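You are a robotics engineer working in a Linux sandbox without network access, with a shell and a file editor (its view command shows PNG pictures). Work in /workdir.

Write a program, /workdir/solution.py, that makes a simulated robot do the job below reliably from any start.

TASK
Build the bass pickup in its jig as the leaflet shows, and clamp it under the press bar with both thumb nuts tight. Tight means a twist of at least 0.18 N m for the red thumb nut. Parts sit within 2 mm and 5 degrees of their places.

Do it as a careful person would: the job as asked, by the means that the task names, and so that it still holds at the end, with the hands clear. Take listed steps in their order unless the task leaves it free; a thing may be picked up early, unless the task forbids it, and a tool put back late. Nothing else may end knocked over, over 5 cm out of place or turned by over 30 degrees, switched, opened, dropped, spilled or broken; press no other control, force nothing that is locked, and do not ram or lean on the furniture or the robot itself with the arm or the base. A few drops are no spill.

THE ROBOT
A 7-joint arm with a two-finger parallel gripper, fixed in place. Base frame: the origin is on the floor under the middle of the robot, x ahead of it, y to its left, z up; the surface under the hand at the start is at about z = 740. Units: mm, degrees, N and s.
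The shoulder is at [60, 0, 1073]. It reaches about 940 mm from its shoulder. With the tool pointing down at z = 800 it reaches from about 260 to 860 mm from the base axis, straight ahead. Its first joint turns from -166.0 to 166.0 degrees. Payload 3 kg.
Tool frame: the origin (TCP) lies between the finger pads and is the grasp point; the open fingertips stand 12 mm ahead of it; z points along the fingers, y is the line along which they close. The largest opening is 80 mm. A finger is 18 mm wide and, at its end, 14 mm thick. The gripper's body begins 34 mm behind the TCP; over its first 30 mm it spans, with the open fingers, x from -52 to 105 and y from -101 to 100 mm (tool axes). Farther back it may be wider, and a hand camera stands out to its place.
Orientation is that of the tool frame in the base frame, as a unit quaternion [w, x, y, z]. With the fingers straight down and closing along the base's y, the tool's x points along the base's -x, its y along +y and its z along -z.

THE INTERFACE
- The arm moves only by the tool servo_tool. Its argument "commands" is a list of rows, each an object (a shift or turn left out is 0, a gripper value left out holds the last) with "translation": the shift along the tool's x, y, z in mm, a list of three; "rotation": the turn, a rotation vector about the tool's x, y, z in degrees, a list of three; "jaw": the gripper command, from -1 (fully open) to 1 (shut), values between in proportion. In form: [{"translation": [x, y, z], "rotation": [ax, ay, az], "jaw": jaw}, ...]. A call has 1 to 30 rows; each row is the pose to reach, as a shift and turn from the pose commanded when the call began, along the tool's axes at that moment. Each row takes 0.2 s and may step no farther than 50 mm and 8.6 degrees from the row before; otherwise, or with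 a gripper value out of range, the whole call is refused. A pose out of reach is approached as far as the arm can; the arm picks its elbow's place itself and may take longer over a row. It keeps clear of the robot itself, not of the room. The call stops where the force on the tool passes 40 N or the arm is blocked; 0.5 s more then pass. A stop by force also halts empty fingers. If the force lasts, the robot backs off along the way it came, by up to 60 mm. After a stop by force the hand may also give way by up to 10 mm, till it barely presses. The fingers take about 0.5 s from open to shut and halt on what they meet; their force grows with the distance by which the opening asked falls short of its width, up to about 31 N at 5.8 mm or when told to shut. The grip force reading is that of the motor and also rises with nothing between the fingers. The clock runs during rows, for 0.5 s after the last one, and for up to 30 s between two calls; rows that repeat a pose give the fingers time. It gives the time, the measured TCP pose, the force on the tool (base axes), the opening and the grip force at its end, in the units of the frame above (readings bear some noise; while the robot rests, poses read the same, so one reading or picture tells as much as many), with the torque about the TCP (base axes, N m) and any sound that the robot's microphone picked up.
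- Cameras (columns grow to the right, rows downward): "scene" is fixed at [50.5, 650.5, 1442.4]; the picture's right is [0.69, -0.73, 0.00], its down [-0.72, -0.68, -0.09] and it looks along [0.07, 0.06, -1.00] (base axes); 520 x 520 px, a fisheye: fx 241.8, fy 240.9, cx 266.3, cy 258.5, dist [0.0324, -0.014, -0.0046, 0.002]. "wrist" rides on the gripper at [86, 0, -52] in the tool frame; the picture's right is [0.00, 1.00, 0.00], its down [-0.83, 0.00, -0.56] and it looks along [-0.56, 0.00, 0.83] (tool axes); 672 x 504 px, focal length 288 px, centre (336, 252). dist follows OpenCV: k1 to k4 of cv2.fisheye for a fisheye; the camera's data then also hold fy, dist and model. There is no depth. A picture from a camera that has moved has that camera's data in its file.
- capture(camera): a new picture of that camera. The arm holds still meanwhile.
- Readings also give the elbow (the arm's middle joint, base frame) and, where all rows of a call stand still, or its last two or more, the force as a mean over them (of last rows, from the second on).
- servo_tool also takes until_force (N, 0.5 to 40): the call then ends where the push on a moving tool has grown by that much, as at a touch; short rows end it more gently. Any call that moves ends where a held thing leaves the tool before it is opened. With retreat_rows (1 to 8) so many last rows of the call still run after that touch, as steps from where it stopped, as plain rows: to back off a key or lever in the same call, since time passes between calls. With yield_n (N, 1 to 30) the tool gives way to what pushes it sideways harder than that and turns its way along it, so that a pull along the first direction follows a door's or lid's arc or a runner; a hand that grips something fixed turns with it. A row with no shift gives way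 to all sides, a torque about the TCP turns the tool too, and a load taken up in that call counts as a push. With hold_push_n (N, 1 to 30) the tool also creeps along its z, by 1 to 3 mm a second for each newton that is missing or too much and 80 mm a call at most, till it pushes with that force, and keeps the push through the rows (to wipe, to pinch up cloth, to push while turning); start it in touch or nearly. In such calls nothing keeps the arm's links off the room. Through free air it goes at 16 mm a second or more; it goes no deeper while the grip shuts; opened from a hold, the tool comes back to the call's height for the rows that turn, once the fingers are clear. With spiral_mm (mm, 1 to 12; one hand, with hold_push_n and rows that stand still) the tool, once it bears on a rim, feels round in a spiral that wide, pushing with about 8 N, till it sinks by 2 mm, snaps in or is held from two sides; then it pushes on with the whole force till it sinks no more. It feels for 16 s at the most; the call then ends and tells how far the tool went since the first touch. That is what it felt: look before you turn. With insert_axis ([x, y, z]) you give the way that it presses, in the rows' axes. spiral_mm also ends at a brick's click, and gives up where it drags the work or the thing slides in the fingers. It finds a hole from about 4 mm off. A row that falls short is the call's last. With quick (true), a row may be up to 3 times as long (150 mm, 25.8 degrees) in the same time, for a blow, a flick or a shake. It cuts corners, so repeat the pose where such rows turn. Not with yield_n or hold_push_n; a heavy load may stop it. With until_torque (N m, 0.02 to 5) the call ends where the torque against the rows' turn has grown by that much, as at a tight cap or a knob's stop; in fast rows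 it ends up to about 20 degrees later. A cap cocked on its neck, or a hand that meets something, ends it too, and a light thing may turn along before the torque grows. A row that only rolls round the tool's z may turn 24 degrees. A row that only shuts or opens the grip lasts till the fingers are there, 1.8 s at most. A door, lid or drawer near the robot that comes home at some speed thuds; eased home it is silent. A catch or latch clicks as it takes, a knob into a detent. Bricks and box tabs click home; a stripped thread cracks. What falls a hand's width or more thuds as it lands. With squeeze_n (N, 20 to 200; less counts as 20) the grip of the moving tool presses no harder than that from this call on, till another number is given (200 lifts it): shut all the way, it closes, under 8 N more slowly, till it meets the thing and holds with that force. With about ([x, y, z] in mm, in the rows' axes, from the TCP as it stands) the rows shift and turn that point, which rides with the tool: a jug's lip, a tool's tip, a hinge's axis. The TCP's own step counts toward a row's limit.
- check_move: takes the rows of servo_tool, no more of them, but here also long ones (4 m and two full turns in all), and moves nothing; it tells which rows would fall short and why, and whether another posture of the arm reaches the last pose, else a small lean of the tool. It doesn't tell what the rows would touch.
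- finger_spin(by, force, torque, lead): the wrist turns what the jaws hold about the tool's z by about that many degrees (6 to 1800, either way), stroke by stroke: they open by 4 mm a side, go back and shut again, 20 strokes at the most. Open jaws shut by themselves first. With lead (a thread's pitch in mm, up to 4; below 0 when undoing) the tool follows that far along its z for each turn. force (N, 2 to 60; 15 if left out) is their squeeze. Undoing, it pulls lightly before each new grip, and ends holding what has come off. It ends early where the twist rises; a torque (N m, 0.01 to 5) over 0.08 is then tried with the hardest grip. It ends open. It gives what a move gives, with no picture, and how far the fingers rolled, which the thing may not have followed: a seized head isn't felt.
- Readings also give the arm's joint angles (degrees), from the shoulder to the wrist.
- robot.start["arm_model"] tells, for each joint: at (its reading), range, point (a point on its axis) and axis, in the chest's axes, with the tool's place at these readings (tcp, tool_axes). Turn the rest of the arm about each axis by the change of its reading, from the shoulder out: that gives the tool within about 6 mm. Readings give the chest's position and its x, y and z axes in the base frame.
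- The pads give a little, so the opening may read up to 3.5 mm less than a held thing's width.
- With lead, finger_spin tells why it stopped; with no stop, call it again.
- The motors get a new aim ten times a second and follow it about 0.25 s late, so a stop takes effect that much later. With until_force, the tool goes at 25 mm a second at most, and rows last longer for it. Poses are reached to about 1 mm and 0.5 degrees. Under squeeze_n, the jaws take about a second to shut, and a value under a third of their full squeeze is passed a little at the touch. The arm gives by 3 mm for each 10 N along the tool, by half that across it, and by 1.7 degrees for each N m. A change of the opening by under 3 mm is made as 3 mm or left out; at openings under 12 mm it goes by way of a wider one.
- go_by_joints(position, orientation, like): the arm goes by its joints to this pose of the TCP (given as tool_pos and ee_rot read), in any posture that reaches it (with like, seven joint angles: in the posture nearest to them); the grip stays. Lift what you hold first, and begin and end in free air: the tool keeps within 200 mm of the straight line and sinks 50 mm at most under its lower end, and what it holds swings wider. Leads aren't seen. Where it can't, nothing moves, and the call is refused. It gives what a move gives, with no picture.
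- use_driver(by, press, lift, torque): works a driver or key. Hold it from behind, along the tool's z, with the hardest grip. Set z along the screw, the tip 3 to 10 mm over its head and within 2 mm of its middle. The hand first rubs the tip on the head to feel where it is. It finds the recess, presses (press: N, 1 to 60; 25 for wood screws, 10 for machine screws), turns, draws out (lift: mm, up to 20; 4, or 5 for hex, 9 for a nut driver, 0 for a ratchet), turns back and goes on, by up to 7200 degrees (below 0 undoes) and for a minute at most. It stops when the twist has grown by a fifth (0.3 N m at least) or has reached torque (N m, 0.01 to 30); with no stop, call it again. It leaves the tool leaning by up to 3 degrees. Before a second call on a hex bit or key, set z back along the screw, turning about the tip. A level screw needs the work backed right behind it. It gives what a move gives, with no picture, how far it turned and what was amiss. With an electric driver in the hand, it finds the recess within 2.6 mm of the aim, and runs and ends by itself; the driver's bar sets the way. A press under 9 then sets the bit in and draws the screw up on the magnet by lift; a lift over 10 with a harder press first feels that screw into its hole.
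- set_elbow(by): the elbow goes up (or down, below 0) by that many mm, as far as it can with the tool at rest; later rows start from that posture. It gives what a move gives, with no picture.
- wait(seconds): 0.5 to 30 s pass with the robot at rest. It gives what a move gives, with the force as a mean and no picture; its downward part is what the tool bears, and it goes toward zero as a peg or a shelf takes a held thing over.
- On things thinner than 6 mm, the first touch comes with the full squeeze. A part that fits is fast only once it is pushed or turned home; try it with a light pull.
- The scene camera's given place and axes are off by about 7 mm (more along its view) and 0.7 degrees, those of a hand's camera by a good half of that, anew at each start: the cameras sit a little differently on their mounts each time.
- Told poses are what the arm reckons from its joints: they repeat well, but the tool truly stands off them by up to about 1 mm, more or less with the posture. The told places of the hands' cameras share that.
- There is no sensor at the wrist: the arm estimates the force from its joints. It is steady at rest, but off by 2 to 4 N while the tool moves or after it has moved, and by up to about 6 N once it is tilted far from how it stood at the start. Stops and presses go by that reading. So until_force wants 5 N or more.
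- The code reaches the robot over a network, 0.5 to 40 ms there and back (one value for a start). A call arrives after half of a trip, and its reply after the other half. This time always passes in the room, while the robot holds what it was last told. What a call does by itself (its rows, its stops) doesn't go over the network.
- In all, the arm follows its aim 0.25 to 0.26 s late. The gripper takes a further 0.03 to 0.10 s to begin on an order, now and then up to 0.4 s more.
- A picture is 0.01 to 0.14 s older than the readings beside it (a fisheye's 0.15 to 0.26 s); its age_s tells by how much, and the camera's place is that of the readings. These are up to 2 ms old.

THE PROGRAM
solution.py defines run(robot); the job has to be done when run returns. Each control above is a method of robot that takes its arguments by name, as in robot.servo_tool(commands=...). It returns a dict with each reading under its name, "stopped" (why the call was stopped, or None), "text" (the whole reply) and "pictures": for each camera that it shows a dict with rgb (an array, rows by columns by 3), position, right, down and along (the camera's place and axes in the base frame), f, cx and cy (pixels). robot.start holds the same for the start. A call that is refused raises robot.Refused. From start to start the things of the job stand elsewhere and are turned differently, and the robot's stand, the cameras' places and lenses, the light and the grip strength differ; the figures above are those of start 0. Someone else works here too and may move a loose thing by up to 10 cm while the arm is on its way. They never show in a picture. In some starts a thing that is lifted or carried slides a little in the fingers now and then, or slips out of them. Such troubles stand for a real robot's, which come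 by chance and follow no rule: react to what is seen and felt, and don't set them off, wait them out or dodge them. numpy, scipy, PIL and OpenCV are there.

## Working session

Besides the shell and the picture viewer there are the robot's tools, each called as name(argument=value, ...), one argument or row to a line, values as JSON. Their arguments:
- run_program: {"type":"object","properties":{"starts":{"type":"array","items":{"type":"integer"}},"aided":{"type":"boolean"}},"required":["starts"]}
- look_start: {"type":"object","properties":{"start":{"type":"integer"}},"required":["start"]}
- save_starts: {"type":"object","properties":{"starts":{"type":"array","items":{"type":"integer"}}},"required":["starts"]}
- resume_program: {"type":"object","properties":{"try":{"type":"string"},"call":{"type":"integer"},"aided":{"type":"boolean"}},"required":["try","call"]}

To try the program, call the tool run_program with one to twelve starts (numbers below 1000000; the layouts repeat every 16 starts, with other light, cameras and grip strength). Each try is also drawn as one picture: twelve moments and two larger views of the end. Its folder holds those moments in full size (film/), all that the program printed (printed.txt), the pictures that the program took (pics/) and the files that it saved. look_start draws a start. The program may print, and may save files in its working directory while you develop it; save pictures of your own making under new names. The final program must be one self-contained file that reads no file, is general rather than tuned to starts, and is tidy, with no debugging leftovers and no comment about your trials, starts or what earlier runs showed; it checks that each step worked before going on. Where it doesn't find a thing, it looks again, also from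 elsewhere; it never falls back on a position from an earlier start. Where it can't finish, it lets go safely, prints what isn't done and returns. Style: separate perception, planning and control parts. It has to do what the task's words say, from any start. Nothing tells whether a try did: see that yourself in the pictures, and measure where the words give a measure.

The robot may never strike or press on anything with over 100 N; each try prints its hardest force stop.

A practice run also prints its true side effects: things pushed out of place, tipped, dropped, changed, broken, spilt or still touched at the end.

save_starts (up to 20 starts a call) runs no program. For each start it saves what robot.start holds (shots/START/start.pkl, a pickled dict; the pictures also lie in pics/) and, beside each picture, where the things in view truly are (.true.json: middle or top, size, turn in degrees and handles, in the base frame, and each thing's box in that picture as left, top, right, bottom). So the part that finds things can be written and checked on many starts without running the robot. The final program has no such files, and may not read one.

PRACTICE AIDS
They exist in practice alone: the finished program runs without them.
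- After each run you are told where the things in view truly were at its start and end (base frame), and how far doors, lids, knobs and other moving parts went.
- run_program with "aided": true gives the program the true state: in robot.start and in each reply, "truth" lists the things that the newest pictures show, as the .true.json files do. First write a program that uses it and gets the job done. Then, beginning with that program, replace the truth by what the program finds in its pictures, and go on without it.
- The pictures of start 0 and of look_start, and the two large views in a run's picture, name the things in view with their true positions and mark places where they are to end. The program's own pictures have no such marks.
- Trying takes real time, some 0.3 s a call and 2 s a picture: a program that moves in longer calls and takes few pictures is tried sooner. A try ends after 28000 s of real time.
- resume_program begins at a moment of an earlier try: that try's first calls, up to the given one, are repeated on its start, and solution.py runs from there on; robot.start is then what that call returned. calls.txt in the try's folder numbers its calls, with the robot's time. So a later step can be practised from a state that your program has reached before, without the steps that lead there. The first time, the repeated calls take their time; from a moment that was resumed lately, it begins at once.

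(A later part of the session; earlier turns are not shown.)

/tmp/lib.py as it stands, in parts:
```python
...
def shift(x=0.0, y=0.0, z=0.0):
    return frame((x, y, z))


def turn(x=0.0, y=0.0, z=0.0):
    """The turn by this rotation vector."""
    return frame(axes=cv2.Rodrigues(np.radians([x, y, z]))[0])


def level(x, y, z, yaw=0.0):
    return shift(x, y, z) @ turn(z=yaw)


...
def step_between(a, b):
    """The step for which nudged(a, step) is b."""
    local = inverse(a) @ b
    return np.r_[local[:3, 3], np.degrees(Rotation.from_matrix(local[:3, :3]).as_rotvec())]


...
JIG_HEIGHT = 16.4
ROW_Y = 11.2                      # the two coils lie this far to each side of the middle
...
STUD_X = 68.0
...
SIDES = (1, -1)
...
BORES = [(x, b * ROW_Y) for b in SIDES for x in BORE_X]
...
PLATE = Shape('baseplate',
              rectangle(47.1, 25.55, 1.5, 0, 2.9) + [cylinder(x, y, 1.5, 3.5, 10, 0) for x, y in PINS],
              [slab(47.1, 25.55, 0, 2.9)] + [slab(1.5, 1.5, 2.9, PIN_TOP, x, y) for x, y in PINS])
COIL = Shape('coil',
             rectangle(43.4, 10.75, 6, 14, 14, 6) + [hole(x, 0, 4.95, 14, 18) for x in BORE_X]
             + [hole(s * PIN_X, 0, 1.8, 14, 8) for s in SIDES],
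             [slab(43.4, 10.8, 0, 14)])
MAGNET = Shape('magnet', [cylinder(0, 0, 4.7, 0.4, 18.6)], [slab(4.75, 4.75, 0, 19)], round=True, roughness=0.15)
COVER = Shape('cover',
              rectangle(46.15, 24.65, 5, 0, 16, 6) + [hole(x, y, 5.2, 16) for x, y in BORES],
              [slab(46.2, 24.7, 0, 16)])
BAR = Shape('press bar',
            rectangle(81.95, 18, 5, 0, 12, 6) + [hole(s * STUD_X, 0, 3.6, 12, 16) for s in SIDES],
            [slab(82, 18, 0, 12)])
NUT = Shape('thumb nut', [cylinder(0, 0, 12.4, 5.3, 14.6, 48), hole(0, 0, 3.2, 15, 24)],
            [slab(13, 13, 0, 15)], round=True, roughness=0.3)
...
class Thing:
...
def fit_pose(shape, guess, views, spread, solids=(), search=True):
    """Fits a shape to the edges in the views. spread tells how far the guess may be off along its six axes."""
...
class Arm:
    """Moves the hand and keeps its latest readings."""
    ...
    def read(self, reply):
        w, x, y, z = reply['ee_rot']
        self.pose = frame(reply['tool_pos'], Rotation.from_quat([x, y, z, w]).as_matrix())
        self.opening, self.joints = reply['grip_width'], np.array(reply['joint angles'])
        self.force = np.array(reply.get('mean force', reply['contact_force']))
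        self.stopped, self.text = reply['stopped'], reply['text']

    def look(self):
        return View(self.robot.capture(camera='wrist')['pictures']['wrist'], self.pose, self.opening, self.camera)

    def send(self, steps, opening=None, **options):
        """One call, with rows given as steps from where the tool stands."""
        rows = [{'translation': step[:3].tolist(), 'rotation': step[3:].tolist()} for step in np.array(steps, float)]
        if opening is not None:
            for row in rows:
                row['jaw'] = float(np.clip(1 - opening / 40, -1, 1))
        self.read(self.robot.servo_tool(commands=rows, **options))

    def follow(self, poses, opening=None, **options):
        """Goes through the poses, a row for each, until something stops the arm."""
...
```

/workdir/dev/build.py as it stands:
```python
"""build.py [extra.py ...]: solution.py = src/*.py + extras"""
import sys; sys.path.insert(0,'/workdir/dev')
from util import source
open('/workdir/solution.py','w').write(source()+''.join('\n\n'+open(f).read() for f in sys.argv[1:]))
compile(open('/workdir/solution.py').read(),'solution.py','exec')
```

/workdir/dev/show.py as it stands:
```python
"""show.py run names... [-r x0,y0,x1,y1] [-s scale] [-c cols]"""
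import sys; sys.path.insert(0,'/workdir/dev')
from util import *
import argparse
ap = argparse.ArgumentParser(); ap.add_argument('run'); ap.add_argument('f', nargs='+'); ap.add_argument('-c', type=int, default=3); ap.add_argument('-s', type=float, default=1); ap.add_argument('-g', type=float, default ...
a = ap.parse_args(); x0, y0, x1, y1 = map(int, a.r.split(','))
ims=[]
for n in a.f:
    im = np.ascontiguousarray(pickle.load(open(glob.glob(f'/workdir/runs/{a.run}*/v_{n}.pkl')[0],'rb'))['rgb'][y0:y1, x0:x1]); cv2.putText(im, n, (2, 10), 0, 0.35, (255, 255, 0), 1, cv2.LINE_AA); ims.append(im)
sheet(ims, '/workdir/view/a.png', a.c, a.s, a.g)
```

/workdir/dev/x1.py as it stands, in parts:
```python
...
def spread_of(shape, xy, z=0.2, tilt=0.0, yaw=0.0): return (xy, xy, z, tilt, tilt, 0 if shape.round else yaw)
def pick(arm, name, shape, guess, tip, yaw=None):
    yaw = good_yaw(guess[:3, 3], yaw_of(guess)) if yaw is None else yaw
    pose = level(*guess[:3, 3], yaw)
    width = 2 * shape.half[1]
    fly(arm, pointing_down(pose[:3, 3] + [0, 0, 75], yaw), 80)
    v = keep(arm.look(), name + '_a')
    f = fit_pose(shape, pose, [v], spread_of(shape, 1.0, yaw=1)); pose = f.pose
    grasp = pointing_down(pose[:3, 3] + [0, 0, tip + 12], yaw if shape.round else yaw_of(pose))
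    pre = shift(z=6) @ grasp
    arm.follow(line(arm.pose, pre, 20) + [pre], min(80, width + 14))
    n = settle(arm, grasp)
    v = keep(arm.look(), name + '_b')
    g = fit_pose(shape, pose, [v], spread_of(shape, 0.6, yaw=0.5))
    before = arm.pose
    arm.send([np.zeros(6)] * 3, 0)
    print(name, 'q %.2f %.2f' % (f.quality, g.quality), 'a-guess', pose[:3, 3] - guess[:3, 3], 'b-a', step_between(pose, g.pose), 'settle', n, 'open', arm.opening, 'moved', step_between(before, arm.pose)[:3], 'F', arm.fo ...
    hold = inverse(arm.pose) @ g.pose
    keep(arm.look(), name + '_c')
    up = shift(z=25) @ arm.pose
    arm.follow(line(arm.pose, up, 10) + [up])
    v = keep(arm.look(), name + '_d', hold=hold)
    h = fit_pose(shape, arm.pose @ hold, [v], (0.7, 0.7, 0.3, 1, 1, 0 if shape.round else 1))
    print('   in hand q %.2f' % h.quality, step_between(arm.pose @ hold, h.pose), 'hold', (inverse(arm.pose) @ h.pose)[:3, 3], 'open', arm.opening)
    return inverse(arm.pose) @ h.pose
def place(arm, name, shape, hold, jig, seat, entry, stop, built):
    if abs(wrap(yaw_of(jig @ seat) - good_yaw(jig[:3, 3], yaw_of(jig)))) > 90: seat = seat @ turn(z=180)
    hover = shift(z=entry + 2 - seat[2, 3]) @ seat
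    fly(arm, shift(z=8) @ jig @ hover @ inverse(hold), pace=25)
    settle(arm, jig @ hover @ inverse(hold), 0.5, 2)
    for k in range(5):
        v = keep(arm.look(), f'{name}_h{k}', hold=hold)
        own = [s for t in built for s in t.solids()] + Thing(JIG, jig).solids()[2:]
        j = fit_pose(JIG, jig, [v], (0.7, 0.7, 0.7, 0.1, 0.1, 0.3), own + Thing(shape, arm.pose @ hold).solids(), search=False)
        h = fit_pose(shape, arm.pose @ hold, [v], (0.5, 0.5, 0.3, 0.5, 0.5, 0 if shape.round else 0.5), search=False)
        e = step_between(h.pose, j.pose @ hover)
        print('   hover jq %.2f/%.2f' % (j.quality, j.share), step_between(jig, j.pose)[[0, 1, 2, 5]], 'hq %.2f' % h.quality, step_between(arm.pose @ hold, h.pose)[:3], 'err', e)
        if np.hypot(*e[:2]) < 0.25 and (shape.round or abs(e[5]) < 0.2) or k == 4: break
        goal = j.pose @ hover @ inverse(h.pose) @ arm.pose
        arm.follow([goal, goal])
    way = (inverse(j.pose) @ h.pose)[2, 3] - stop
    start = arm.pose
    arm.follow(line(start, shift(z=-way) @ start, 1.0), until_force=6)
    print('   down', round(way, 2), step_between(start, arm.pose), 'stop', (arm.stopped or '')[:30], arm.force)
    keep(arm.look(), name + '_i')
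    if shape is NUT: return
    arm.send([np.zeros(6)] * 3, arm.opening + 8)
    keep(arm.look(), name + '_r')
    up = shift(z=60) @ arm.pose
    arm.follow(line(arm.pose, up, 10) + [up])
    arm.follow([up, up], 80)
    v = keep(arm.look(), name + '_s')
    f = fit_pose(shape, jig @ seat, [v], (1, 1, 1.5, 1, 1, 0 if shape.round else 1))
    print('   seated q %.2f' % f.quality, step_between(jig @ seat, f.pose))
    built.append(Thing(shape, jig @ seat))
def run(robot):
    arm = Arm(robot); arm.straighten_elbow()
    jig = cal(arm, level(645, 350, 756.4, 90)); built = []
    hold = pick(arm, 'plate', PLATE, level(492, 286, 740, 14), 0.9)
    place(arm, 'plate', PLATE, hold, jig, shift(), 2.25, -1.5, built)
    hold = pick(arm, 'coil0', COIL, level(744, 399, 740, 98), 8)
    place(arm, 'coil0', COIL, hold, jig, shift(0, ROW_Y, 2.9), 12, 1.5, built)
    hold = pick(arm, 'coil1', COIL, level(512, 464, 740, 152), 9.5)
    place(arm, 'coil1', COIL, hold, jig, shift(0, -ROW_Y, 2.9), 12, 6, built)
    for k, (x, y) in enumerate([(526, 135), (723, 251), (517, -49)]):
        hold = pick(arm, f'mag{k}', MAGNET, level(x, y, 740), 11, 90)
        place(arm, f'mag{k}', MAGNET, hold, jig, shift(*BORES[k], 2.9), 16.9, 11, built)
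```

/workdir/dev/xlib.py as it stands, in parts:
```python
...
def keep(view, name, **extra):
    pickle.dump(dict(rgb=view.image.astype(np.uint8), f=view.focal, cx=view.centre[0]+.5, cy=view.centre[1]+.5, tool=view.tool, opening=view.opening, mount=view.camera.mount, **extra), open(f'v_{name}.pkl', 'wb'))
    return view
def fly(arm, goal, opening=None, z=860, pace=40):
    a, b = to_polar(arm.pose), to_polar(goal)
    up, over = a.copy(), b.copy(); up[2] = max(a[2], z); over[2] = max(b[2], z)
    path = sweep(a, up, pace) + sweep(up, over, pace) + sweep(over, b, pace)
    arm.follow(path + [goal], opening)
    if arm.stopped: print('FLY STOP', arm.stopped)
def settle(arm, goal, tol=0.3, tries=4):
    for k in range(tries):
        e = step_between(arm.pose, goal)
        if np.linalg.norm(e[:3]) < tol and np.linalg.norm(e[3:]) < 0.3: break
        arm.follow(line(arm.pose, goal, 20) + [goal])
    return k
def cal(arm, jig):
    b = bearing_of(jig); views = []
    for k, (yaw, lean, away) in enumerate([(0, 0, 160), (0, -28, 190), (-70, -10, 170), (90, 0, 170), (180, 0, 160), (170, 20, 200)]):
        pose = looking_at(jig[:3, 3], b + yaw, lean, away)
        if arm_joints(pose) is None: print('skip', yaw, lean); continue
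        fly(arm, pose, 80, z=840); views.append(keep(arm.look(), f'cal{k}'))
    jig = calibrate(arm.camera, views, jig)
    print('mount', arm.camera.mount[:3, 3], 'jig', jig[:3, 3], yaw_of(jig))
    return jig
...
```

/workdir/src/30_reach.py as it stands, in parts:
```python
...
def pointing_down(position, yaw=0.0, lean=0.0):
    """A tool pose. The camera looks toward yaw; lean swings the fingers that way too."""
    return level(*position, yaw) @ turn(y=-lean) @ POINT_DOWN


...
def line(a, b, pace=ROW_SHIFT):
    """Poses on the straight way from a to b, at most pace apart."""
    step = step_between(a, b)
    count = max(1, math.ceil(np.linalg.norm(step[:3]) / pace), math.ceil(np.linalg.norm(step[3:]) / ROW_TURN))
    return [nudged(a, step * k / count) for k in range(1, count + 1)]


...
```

View /workdir/view/a.png

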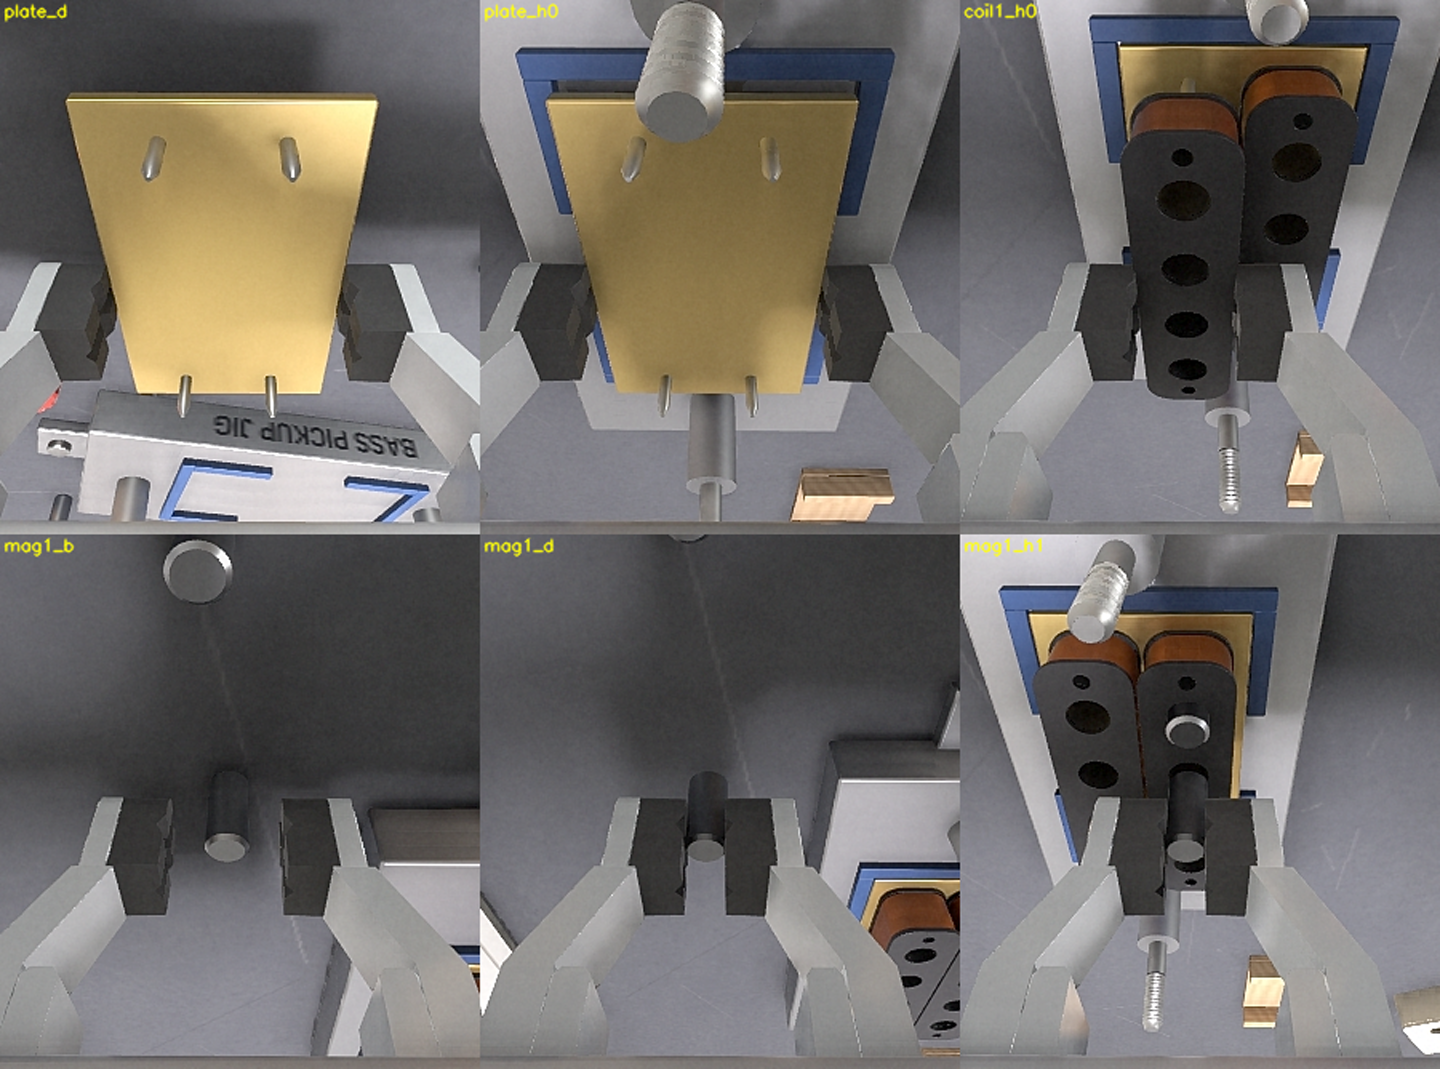

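```bash
cd /workdir && python3 - <<'E'
s=open('dev/xlib.py').read()
s=s.replace("[(0, 0, 160), (0, -28, 190), (-70, -10, 170), (90, 0, 170), (180, 0, 160), (170, 20, 200)]","[(-70, -25, 190), (0, 15, 160), (0, -10, 170), (90, 20, 170), (90, -25, 190), (180, -20, 170), (180, 5, 160)]")
open('dev/xlib.py','w').write(s)
s=open('dev/x1.py').read()
s=s[:s.index('def run(')]
s=s.replace("tip, yaw=None):","tip, yaw=None, off=0):").replace("    pre = shift(z=6) @ grasp","    grasp = grasp @ shift(off)\n    pre = shift(z=6) @ grasp")
s=s.replace("h = fit_pose(shape, arm.pose @ hold, [v], (0.7, 0.7,","h = fit_pose(shape, arm.pose @ hold, [v], (0.7 + abs(off) / 2, 0.7,")
s=s.replace("stop, built):","stop, built, off=(0, 0)):").replace("hover = shift(z=entry + 2 - seat[2, 3]) @ seat","hover = shift(*off, entry + 2 - seat[2, 3]) @ seat")
s=s.replace("< 0.25 and (shape.round or abs(e[5]) < 0.2) or k == 4","< 0.5 and (shape.round or abs(e[5]) < 0.3) or k == 2")
s=s.replace("        print('   hover jq","        if 0: print('   hover jq").replace("    way = (inv","    print('   hover', k, 'jq %.2f hq %.2f' % (j.quality, h.quality), e)\n    way = (inv")
s=s.replace("    keep(arm.look(), name + '_i')\n","""    keep(arm.look(), name + '_i')
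    if arm.stopped and step_between(start, arm.pose)[2] < 3.5 and shape is not NUT:
        t0 = arm.text.split('\\n')[0]
        arm.send([np.zeros(6)] * 2, hold_push_n=8, spiral_mm=3)
        print('   spiral', step_between(start, arm.pose), arm.force, arm.stopped, t0, [l for l in arm.text.split('\\n') if ': [' not in l])
        keep(arm.look(), name + '_j')
""")
s=s.replace("    if shape is NUT: return\n","""    if shape is NUT:
        for k in range(5):
            arm.read(arm.robot.finger_spin(by=1440, force=15, torque=0.3, lead=1.0))
            print('   spin', step_between(start, arm.pose), arm.opening, arm.stopped, [l for l in arm.text.split('\\n') if ': [' not in l])
            keep(arm.look(), name + f'_t{k}')
            if arm.stopped or 'tight' in arm.text or 'twist' in arm.text: break
""")
open('dev/xpick.py','w').write(s)
open('dev/x2.py','w').write('''
def run(robot):
    arm = Arm(robot)
    jig = cal(arm, level(645, 350, 756.4, 90)); z = jig[2, 3] - JIG_HEIGHT
    built = [Thing(COIL, jig @ shift(0, s * ROW_Y, 2.9)) for s in SIDES] + [Thing(PLATE, jig)]
    offs = [(1.2, 0), (0, 1.5), (-2, -1), (0, 0), (0, 0)]
    for k, (x, y) in enumerate([(678, -34), (603, -16), (511, 19), (725, 189), (498, 370)], 3):
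        hold = pick(arm, f'mag{k}', MAGNET, level(x, y, z), 11, 90, [0, 0, 0, 2.5, -1.5][k - 3])
        place(arm, f'mag{k}', MAGNET, hold, jig, shift(*BORES[k], 2.9), 16.9, 11, built, offs[k - 3])
    hold = pick(arm, 'cover', COVER, level(466, 564, z, 31), 6)
    place(arm, 'cover', COVER, hold, jig, shift(0, 0, 2.9), 21.9, 1.5, built)
    hold = pick(arm, 'bar', BAR, level(790, -79, z, 87), 3)
    place(arm, 'bar', BAR, hold, jig, shift(0, 0, 22.1), 45.2, 20.5, built)
    for k, (x, y) in enumerate([(584, 235), (475, 113)]):
        hold = pick(arm, f'nut{k}', NUT, level(x, y, z), 4.5, 30)
        place(arm, f'nut{k}', NUT, hold, jig, shift(SIDES[k] * STUD_X, 0, 34.1) @ turn(z=0), 45.2, 38, built)
''')
E
python3 dev/build.py dev/xlib.py dev/xpick.py dev/x2.py; tail -2 runs/007_start8/calls.txt | cut -c1-200
```

```text
179 180.8 s servo_tool
180 180.9 s capture
```

resume_program(
  try="007_start8",
  call=179,
)

```text
start 8: the program ran to its end; ended at 1088 s after 255 calls; force stops 3, the hardest at 48 N; side effects: none; picture: runs/008_start8/film.png
truly, at the start (base frame, mm): brass baseplate middle [492.0, 286.0, 746.0], turned 14.0 degrees; wound coil middle [744.0, 399.0, 747.0], turned 98.0 degrees; wound coil middle [512.0, 464.0, 747.0], turned 152.0 degrees; rod magnet middle [526.0, 135.0, 749.0], turned 28.0 degrees; rod magnet middle [723.0, 251.0, 749.0], turned 98.0 degrees; rod magnet middle [517.0, -49.0, 749.0], turned 178.0 degrees; rod magnet middle [678.0, -34.0, 749.0], turned 158.0 degrees; rod magnet middle [603.0, -16.0, 749.0], turned -65.0 degrees; rod magnet middle [511.0, 19.0, 749.0], turned 110.0 degrees; rod magnet middle [725.0, 189.0, 749.0], turned 41.0 degrees; pickup cover shell middle [466.0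, 564.0, 748.0], turned 31.0 degrees; press bar middle [790.0, -79.0, 746.0], turned 87.0 degrees; red thumb nut middle [584.0, 235.0, 747.0], turned 124.0 degrees; red thumb nut middle [475.0, 113.0, 747.0], turned -9.0 degrees; magnet holder middle [610.0, 125.0, 748.0], turned -90.0 degrees
truly, at the end (base frame, mm): brass baseplate middle [645.0, 350.0, 762.0], turned 90.0 degrees; wound coil middle [634.0, 350.0, 766.0], turned 90.0 degrees; pickup cover shell middle [480.0, 517.0, 748.0], turned 31.0 degrees; press bar middle [645.0, 350.0, 784.0], turned 90.0 degrees; red thumb nut middle [645.0, 418.0, 804.0], turned -154.0 degrees; red thumb nut middle [645.0, 282.0, 798.0], turned 13.0 degrees; magnet holder middle [610.0, 125.0, 748.0], turned -90.0 degrees; pickup leaflet middle [907.0, 419.0, 873.0], turned -85.0 degrees; plate rest middle [585.0, 550.0, 745.0], turned -90.0 degrees
 None ['time_s: 494.8', 'grip_width: 40.0', 'gripper_force: 0.2', 'stops so far: 3, the hardest at 48 N', 'fingers rolled: 1070.0', 'strokes: 7']
   spin [  1.11  -0.22   3.4    0.01  -0.46 170.91] 39.8 None ['time_s: 556.0', 'grip_width: 39.8', 'gripper_force: 0.1', 'stops so far: 3, the hardest at 48 N', 'fingers rolled: 900.0', 'strokes: 6']
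   spin [  0.42   0.59   3.3    0.    -0.7  171.81] 38.8 None ['time_s: 617.9', 'grip_width: 38.8', 'gripper_force: 0.1', 'stops so far: 3, the hardest at 48 N', 'fingers rolled: 900.0', 'strokes: 6']
   spin [  2.01  -0.13   3.09   0.    -0.71 172.7 ] 38.8 None ['time_s: 679.9', 'grip_width: 38.8', 'gripper_force: 0.1', 'stops so far: 3, the hardest at 48 N', 'fingers rolled: 900.0', 'strokes: 6']
   spin [  1.31  -0.42   3.39   0.37  -0.35 173.6 ] 38.8 None ['time_s: 741.3', 'grip_width: 38.8', 'gripper_force: 0.0', 'stops so far: 3, the hardest at 48 N', 'fingers rolled: 900.0', 'strokes: 6']
   seated q 0.41 [-0.53  0.02  0.55 -0.1  -0.09  0.  ]
nut1 q 0.93 0.84 a-guess [-0.52  0.1  -0.01] b-a [-0.28 -0.06 -0.02 -0.   -0.   -0.  ] settle 3 open 24.6 moved [-0.05  0.09  0.  ] F [-0.14  0.1  -0.19]
   in hand q 0.82 [ 0.25  0.25 -0.03  0.    0.42  0.  ] hold [ 0.36 -0.02 16.54] open 24.6
   hover 1 jq 1.00 hq 0.84 [-0.36 -0.08 -0.14  0.01 -0.12  0.12]
   down 9.34 [ 0.14 -0.01  4.1   0.    0.    0.  ] stop stopped in row 9: the force on [ 0.8 -0.3  1.1]
   spin [   0.25    0.19    5.1     0.61   -0.52 -168.72] 39.0 None ['time_s: 829.7', 'grip_width: 39.0', 'gripper_force: 0.0', 'stops so far: 3, the hardest at 48 N', 'fingers rolled: 1090.0', 'strokes: 7']
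   spin [   1.74   -0.13    4.48    0.97   -0.63 -167.98] 38.8 None ['time_s: 891.1', 'grip_width: 38.8', 'gripper_force: 0.0', 'stops so far: 3, the hardest at 48 N', 'fingers rolled: 900.0', 'strokes: 6']
   spin [   0.66   -0.52    6.69    0.61   -0.51 -167.41] 38.8 None ['time_s: 954.4', 'grip_width: 38.8', 'gripper_force: 0.1', 'stops so far: 3, the hardest at 48 N', 'fingers rolled: 900.0', 'strokes: 6']
   spin [   0.89   -0.22    9.19    0.85   -0.26 -166.43] 38.8 None ['time_s: 1016.9', 'grip_width: 38.8', 'gripper_force: 0.1', 'stops so far: 3, the hardest at 48 N', 'fingers rolled: 900.0', 'strokes: 6']
   spin [ 1.   -0.23 10.79 -0.33 -0.37 79.71] 39.2 None ['time_s: 1084.1', 'grip_width: 39.2', 'gripper_force: 0.1', 'stops so far: 3, the hardest at 48 N', 'fingers rolled: 599.0', 'strokes: 7']
   seated q 0.89 [-0.12 -0.29  0.51  0.12  0.02 -0.  ]
```

```bash
cd /workdir && head -52 runs/008_start8/printed.txt | grep -v "^   spin" | cut -c1-330; python3 dev/show.py 008 mag6_b mag6_d cover_a cover_b nut0_h0 nut0_i nut0_t0 nut0_t4 nut1_i nut1_t0 nut1_t2 nut1_t4 -r 216,200,456,480 -s 1.4 -c 4
```

```text
mount [ 86.     4.45 -53.71] jig [643.69 350.84 755.61] 89.39039180894784
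mag3 q 0.77 0.78 a-guess [-0.46  0.02 -0.01] b-a [-0.23  0.1  -0.05 -0.   -0.    0.  ] settle 3 open 8.2 moved [0. 0. 0.] F [ 1.03  0.5  -0.46]
   in hand q 0.86 [ 0.28 -0.14  0.01 -0.11 -0.33 -0.  ] hold [-0.27  0.15 23.35] open 8.0
   hover 0 jq 0.66 hq 0.79 [-0.46 -0.16  0.26  0.1   0.12  0.07]
   down 7.64 [-0.31 -0.29  2.3   0.    0.    0.  ] stop stopped in row 7: the force on [ 1.  -0.4  1.7]
   spiral [ 2.27 -0.63 13.2  -0.24 -0.08  0.08] [ 0.35 -0.03  6.15] stopped in row 2: it sank and bears again, or is held from two sides; the commanded pose is now the measured one time_s: 226.8 ['time_s: 230.9', 'grip_width: 8.0', 'gripper_force: 43.1', 'stopped in row 2: it sank and bears again, or is held from two sides; the 
   seated q 0.67 [-0.38 -0.22 -0.5   0.06 -0.31 -0.  ]
mag4 q 0.76 0.70 a-guess [-1.27  0.14 -0.01] b-a [-0.13 -0.32 -0.01  0.   -0.   -0.  ] settle 3 open 8.0 moved [-0.  -0.  -0.1] F [0.47 0.7  0.96]
   in hand q 0.65 [ 0.53  0.55  0.08  0.03 -0.16  0.  ] hold [-0.48 -0.27 22.43] open 8.0
   hover 2 jq 0.96 hq 0.75 [0.26 0.62 0.16 0.14 0.03 0.  ]
   down 7.74 [ 0.01 -0.19  2.2   0.    0.    0.  ] stop stopped in row 7: the force on [ 1.5 -0.6  1.5]
   spiral [ 1.34 -0.76 12.2  -0.57  0.08 -1.13] [0.8  1.65 7.08] None time_s: 257.7 ['time_s: 275.3', 'grip_width: 8.4', 'gripper_force: 42.5']
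   seated q 0.61 [-0.65  0.18 -1.17 -0.05 -0.29  0.  ]
mag5 q 0.77 0.67 a-guess [-1.32 -0.01 -0.01] b-a [ 0.07 -0.03  0.02  0.   -0.   -0.  ] settle 3 open 8.0 moved [-0.   0.1  0.1] F [ 1.02 -1.05  1.38]
   in hand q 0.68 [-0.17  0.35 -0.1  -0.07 -0.55 -0.  ] hold [-0.36 -0.07 23.08] open 8.4
   hover 0 jq 0.96 hq 0.87 [-0.16 -0.19 -0.86  0.08  0.17 -0.06]
   down 8.76 [-0.34 -0.5   2.9   0.    0.    0.  ] stop stopped in row 7: the force on [ 0.3  1.7 -0.3]
   spiral [-1.59  1.51  9.08 -0.56  0.41 -0.08] [1.43 0.27 6.89] stopped in row 2: it sank and bears again, or is held from two sides; the commanded pose is now the measured one time_s: 300.9 ['time_s: 305.9', 'grip_width: 8.4', 'gripper_force: 43.5', 'stopped in row 2: it sank and bears again, or is held from two sides; the com
   seated q 0.66 [-0.27  0.59 -0.62 -0.18 -0.21  0.  ]
mag6 q 0.80 0.75 a-guess [-0.75  0.27 -0.01] b-a [-0.14 -0.11 -0.03  0.   -0.   -0.  ] settle 3 open 8.4 moved [ 0.1 -0.  -0.2] F [ 1.52 -0.58 -0.5 ]
   in hand q 0.81 [ 0.62 -0.67 -0.06  0.11 -0.4  -0.  ] hold [-2.35  0.18 23.28] open 8.4
   hover 0 jq 0.88 hq 0.80 [-0.23 -0.01  0.81 -0.2   0.25 -0.02]
   down 7.09 [-0.12  0.45  7.2   0.   -0.   -0.16] stop  [1.4 0.2 0.5]
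   seated q 0.63 [-0.27  0.26 -0.41 -0.07 -0.17 -0.  ]
mag7 q 0.76 0.65 a-guess [-1.42 -0.62 -0.03] b-a [-0.25  0.05 -0.03  0.   -0.   -0.  ] settle 3 open 8.4 moved [0. 0. 0.] F [0.8  0.63 0.11]
   in hand q 0.64 [ 0.31 -0.25 -0.01  0.01 -0.43  0.  ] hold [ 1.93  0.21 23.15] open 8.4
   hover 0 jq 0.72 hq 0.89 [-0.17  0.33 -0.08  0.01  0.22  0.21]
   down 7.99 [-0.22  0.2   7.7   0.    0.    0.  ] stop  [ 1.4 -0.2  0.5]
   seated q 0.68 [-0.31  0.05 -0.2   0.03 -0.13  0.  ]
cover q 0.85 0.12 a-guess [-1.3   0.39  0.19] b-a [ 0.09  1.23 -0.04 -0.   -0.   -0.26] settle 3 open 51.4 moved [-0.54 -1.47  0.01] F [ 2.54  0.16 19.11]
   in hand q 0.10 [ 0.42  0.74  0.03 -0.43  0.42 -0.04] hold [ 3.12  2.32 28.07] open 51.2
   hover 1 jq 0.99 hq 0.14 [-0.22  0.04 -0.01 -0.5   0.18  0.06]
   down 22.41 [ 0.51 -0.06 22.19  0.    0.    0.  ] stop  [-0.4 -0.2  0.5]
   seated q 0.33 [-0.69 -1.7   0.38  0.5  -0.17 -0.89]
bar q 0.92 0.88 a-guess [-0.14  1.51  0.09] b-a [-0.16  0.04 -0.09  0.   -0.   -0.13] settle 3 open 35.2 moved [-0.1   0.01 -0.1 ] F [0.55 0.71 0.22]
   in hand q 0.90 [ 0.04 -0.57  0.05  0.17 -0.24 -0.16] hold [ 0.23  0.   15.25] open 35.2
   hover 0 jq 0.00 hq 0.87 [-0.24  0.04  0.01  0.01 -0.13 -0.1 ]
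   down 26.69 [-0.64 -0.24 15.79 -0.08 -0.08 -0.  ] stop stopped in row 20: the force o [-1.1  1.1  1.5]
   seated q 0.40 [ 1.06 -0.15  4.18 -0.06  0.92  0.54]
nut0 q 0.90 0.79 a-guess [-1.48  0.58 -0.02] b-a [ 0.41 -0.24  0.14  0.   -0.   -0.  ] settle 3 open 24.8 moved [0.09 0.05 0.  ] F [ 1.05 -1.    0.15]
   in hand q 0.81 [ 0.17  0.39 -0.02 -0.03  0.37 -0.  ] hold [-0.26 -0.04 16.29] open 24.8
   hover 1 jq 0.91 hq 0.83 [-0.25  0.03  0.28 -0.06 -0.08  0.27]
   down 8.92 [ 0.02 -0.11  4.3   0.    0.    0.  ] stop stopped in row 8: the force on [ 2.1 -1.2  1.1]
   seated q 0.41 [-0.53  0.02  0.55 -0.1  -0.09  0.  ]
nut1 q 0.93 0.84 a-guess [-0.52  0.1  -0.01] b-a [-0.28 -0.06 -0.02 -0.   -0.   -0.  ] settle 3 open 24.6 moved [-0.05  0.09  0.  ] F [-0.14  0.1  -0.19]
   in hand q 0.82 [ 0.25  0.25 -0.03  0.    0.42  0.  ] hold [ 0.36 -0.02 16.54] open 24.6
   hover 1 jq 1.00 hq 0.84 [-0.36 -0.08 -0.14  0.01 -0.12  0.12]
```

View /workdir/view/a.png

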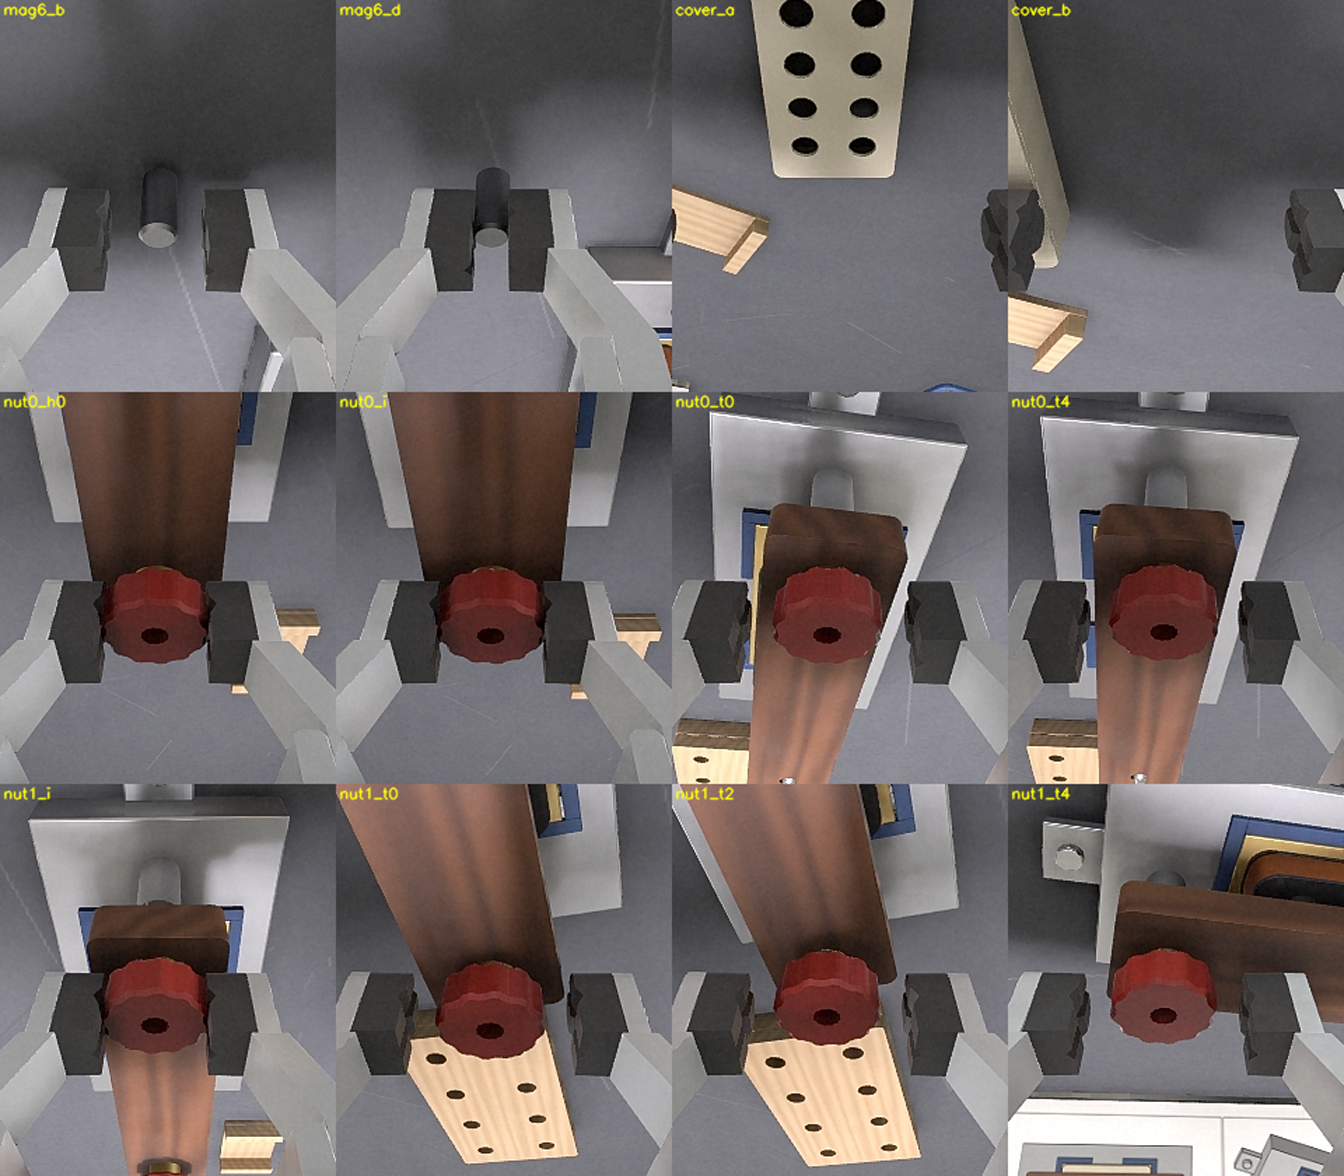

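```bash
cd /workdir && grep -n -B4 -A1 finger_spin runs/008_start8/calls.txt | cut -c1-150 | sed -n '1,8p;14,30p'; grep "spiral" runs/008_start8/printed.txt | cut -c280-700 | head -3; grep "  spin" runs/008_start8/printed.txt | head -1| cut -c1-200
```

```text
382-382 429.4 s servo_tool
383-383 429.4 s capture
384-384 431.6 s servo_tool
385-385 431.6 s capture
386:386 494.8 s finger_spin
387-387 494.8 s capture
388:388 556.0 s finger_spin
389-389 556.0 s capture
395-395 741.3 s capture
--
416-416 764.4 s servo_tool
417-417 764.4 s capture
418-418 766.8 s servo_tool
419-419 766.9 s capture
420:420 829.7 s finger_spin
421-421 829.8 s capture
422:422 891.1 s finger_spin
423-423 891.2 s capture
424:424 954.4 s finger_spin
425-425 954.5 s capture
426:426 1016.9 s finger_spin
427-427 1017.0 s capture
428:428 1084.1 s finger_spin
429-429 1084.2 s capture
nk and bears again, or is held from two sides; the commanded pose is now the measured one']

and bears again, or is held from two sides; the commanded pose is now the measured one']
   spin [  1.62  -0.03   4.49  -0.23   0.03 170.59] 40.0 None ['time_s: 494.8', 'grip_width: 40.0', 'gripper_force: 0.2', 'stops so far: 3, the hardest at 48 N', 'fingers rolled: 1070.0', 'strokes: 7'
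```

```bash
cd /workdir && cat > dev/x3.py <<'E'
def say(arm, tag, start): print(tag, step_between(start, arm.pose)[:3], arm.opening, arm.force, arm.joints[6], [l for l in arm.text.split('\n') if l.split(':')[0] in ('time_s', 'wrist_torque') or l.split(':')[0] not in ('tool_pos','ee_rot','contact_force','mean force','grip_width','gripper_force','joint angles','elbow','chest position','chest axes','stops so far', "joints allow a turn about the tool's z of")])
def run(robot):
    arm = Arm(robot); start = arm.pose
    say(arm, 'start', start)
    arm.send([np.zeros(6)] * 3, hold_push_n=6); say(arm, 'push', start)
    room = 100 - arm.joints[6]
    for k in range(3):
        arm.send([np.r_[0, 0, 0, 0, 0, a] for a in np.linspace(0, room / 3, 6)[1:]], hold_push_n=6); say(arm, 'turn', start)
    keep(arm.look(), 'a')
    arm.send([np.r_[0, 0, -z, 0, 0, 0] for z in (1, 2, 3, 4)], until_force=5); say(arm, 'pull', start)
    keep(arm.look(), 'b')
    arm.send([np.zeros(6)] * 3, hold_push_n=3); say(arm, 'push', start)
    for k in range(5):
        arm.read(arm.robot.finger_spin(by=1440, force=15, torque=0.3, lead=1.0)); say(arm, 'spin', start)
        keep(arm.look(), f't{k}')
E
python3 dev/build.py dev/xlib.py dev/x3.py
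```

```text
(no output)
```

resume_program(
  try="008_start8",
  call=384,
)

```text
start 8: the program ran to its end; ended at 745 s after 18 calls; force stops 3, the hardest at 48 N; side effects: none; picture: runs/009_start8/film.png
truly, at the start (base frame, mm): brass baseplate middle [492.0, 286.0, 746.0], turned 14.0 degrees; wound coil middle [744.0, 399.0, 747.0], turned 98.0 degrees; wound coil middle [512.0, 464.0, 747.0], turned 152.0 degrees; rod magnet middle [526.0, 135.0, 749.0], turned 28.0 degrees; rod magnet middle [723.0, 251.0, 749.0], turned 98.0 degrees; rod magnet middle [517.0, -49.0, 749.0], turned 178.0 degrees; rod magnet middle [678.0, -34.0, 749.0], turned 158.0 degrees; rod magnet middle [603.0, -16.0, 749.0], turned -65.0 degrees; rod magnet middle [511.0, 19.0, 749.0], turned 110.0 degrees; rod magnet middle [725.0, 189.0, 749.0], turned 41.0 degrees; pickup cover shell middle [466.0, 564.0, 748.0], turned 31.0 degrees; press bar middle [790.0, -79.0, 746.0], turned 87.0 degrees; red thumb nut middle [584.0, 235.0, 747.0], turned 124.0 degrees; red thumb nut middle [475.0, 113.0, 747.0], turned -9.0 degrees; magnet holder middle [610.0, 125.0, 748.0], turned -90.0 degrees
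truly, at the end (base frame, mm): wound coil middle [634.0, 350.0, 766.0], turned 90.0 degrees; pickup cover shell middle [480.0, 517.0, 748.0], turned 31.0 degrees; press bar middle [644.0, 351.0, 794.0], turned 90.0 degrees; red thumb nut middle [645.0, 418.0, 807.0], turned -160.0 degrees; plate rest middle [585.0, 550.0, 745.0], turned -90.0 degrees; pickup leaflet middle [907.0, 419.0, 873.0], turned -85.0 degrees; magnet holder middle [610.0, 125.0, 748.0], turned -90.0 degrees
start [0. 0. 0.] 24.8 [ 2.1 -1.2  1.1] -41.2 ['time_s: 431.6', 'wrist_torque: [0.08, 0.39, 0.08]', "stopped in row 8: the force on the tool changed by as much as was asked; the commanded pose now lies on the row's line, as far along as the tool got"]
push [-0.1 -0.2  0. ] 24.8 [ 0.87 -2.14  5.11] -41.2 ['time_s: 432.7', 'wrist_torque: [0.02, 0.42, 0.07]']
turn [ 0.19 -0.4   0.1 ] 24.8 [ 1.  -1.8  5. ] 1.1 ['time_s: 434.2', 'wrist_torque: [-0.18, 0.02, 0.2]']
turn [ 0.29 -0.5   0.1 ] 24.8 [-1.6 -1.8  8.6] 43.1 ['time_s: 435.8', 'wrist_torque: [-0.01, 0.18, 0.2]']
turn [ 0.29 -0.4   0.1 ] 24.8 [ 2.1 -2.2  6. ] 85.5 ['time_s: 437.3', 'wrist_torque: [-0.08, 0.13, 0.02]']
pull [ 0.5  -0.11 -0.4 ] 24.8 [ 1.  -0.5 -0.5] 85.3 ['time_s: 438.7', 'wrist_torque: [-0.01, 0.22, 0.01]']
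push [ 0.2 -0.2  0.1] 24.8 [-0.45 -2.03  2.86] 85.3 ['time_s: 439.9', 'wrist_torque: [0.0, 0.11, -0.02]']
spin [ 1.5   0.28 -0.51] 39.2 [ 1.27  1.37 -0.09] 111.5 ['time_s: 499.8', 'wrist_torque: [-0.09, 0.38, 0.11]', 'fingers rolled: 930.0', 'strokes: 6']
spin [ 0.5  -0.11  0.2 ] 39.6 [-0.41  0.08 -1.26] 111.7 ['time_s: 561.9', 'wrist_torque: [-0.21, 0.18, -0.09]', 'fingers rolled: 900.0', 'strokes: 6']
spin [ 1.   -0.11  0.3 ] 38.8 [-0.27 -0.87 -0.34] 112.1 ['time_s: 623.0', 'wrist_torque: [0.01, 0.07, 0.19]', 'fingers rolled: 900.0', 'strokes: 6']
spin [ 1.3  -0.02  0.29] 38.8 [0.71 0.88 0.5 ] 112.7 ['time_s: 684.1', 'wrist_torque: [-0.17, 0.29, 0.1]', 'fingers rolled: 900.0', 'strokes: 6']
spin [1.21 0.58 0.8 ] 38.8 [ 0.77  0.54 -0.88] 113.2 ['time_s: 745.2', 'wrist_torque: [0.0, 0.02, 0.2]', 'fingers rolled: 900.0', 'strokes: 6']
```

```bash
cd /workdir && python3 dev/show.py 008 mag5_r mag7_r cover_r bar_h0 bar_i bar_r -r 186,120,486,480 -s 1.4 -c 3
```

```text
(no output)
```

View /workdir/view/a.png

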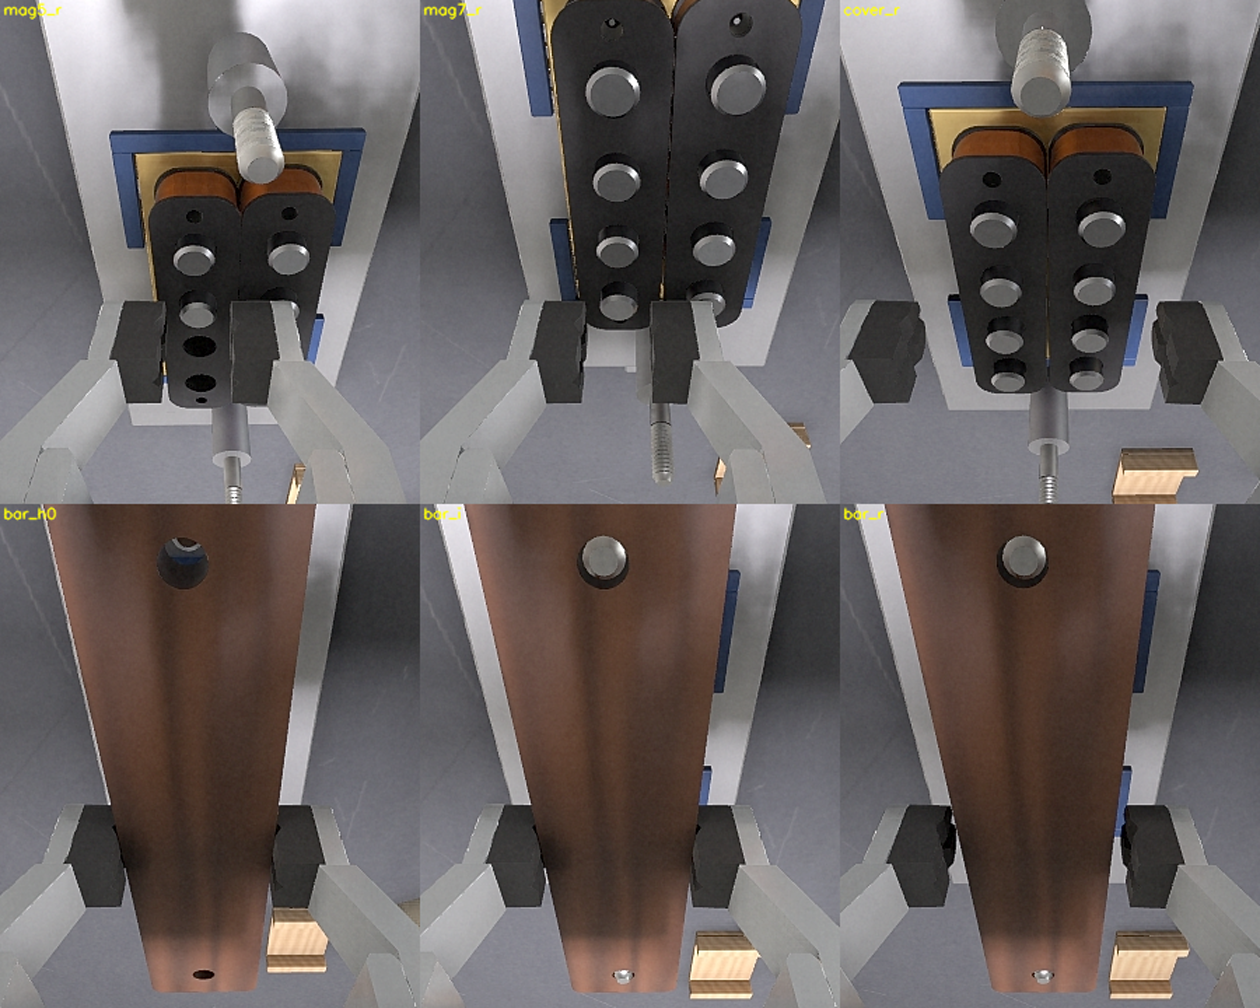

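```bash
cd /workdir && python3 - <<'E'
s=open('dev/x3.py').read()
s=s[:s.index('def run')]+'''
def run(robot):
    arm = Arm(robot); start = arm.pose
    print(start[:3, 3])
    r = robot.finger_spin(by=1440, force=15, torque=0.3, lead=1.0); arm.read(r); say(arm, 'spin', start); print({k: v for k, v in r.items() if k not in ('text',)})
    r = robot.finger_spin(by=90, force=15, torque=0.3, lead=1.0); arm.read(r); say(arm, 'again', start)
    arm.send([np.zeros(6)] * 3, 0); say(arm, 'shut', start)
    arm.send([np.r_[0, 0, 0, 0, 0, a] for a in np.arange(1, 21) * 1.0], until_torque=0.3); say(arm, 'twist', start); print(step_between(start, arm.pose))
    arm.send([np.zeros(6)] * 3, 45)
    goal = pointing_down((644.0, 418.6, 755.6 + 40.1 + 16.4), 30)
    fly(arm, shift(z=20) @ goal); arm.follow(line(arm.pose, goal, 5), until_force=6); settle(arm, goal); start = arm.pose
    keep(arm.look(), 'a')
    for k in range(5):
        arm.read(arm.robot.finger_spin(by=1440, force=15, torque=0.3, lead=1.0)); say(arm, 'spin', start)
        keep(arm.look(), f't{k}')
'''
open('dev/x4.py','w').write(s)
E
python3 dev/build.py dev/xlib.py dev/x4.py
```

```text
(no output)
```

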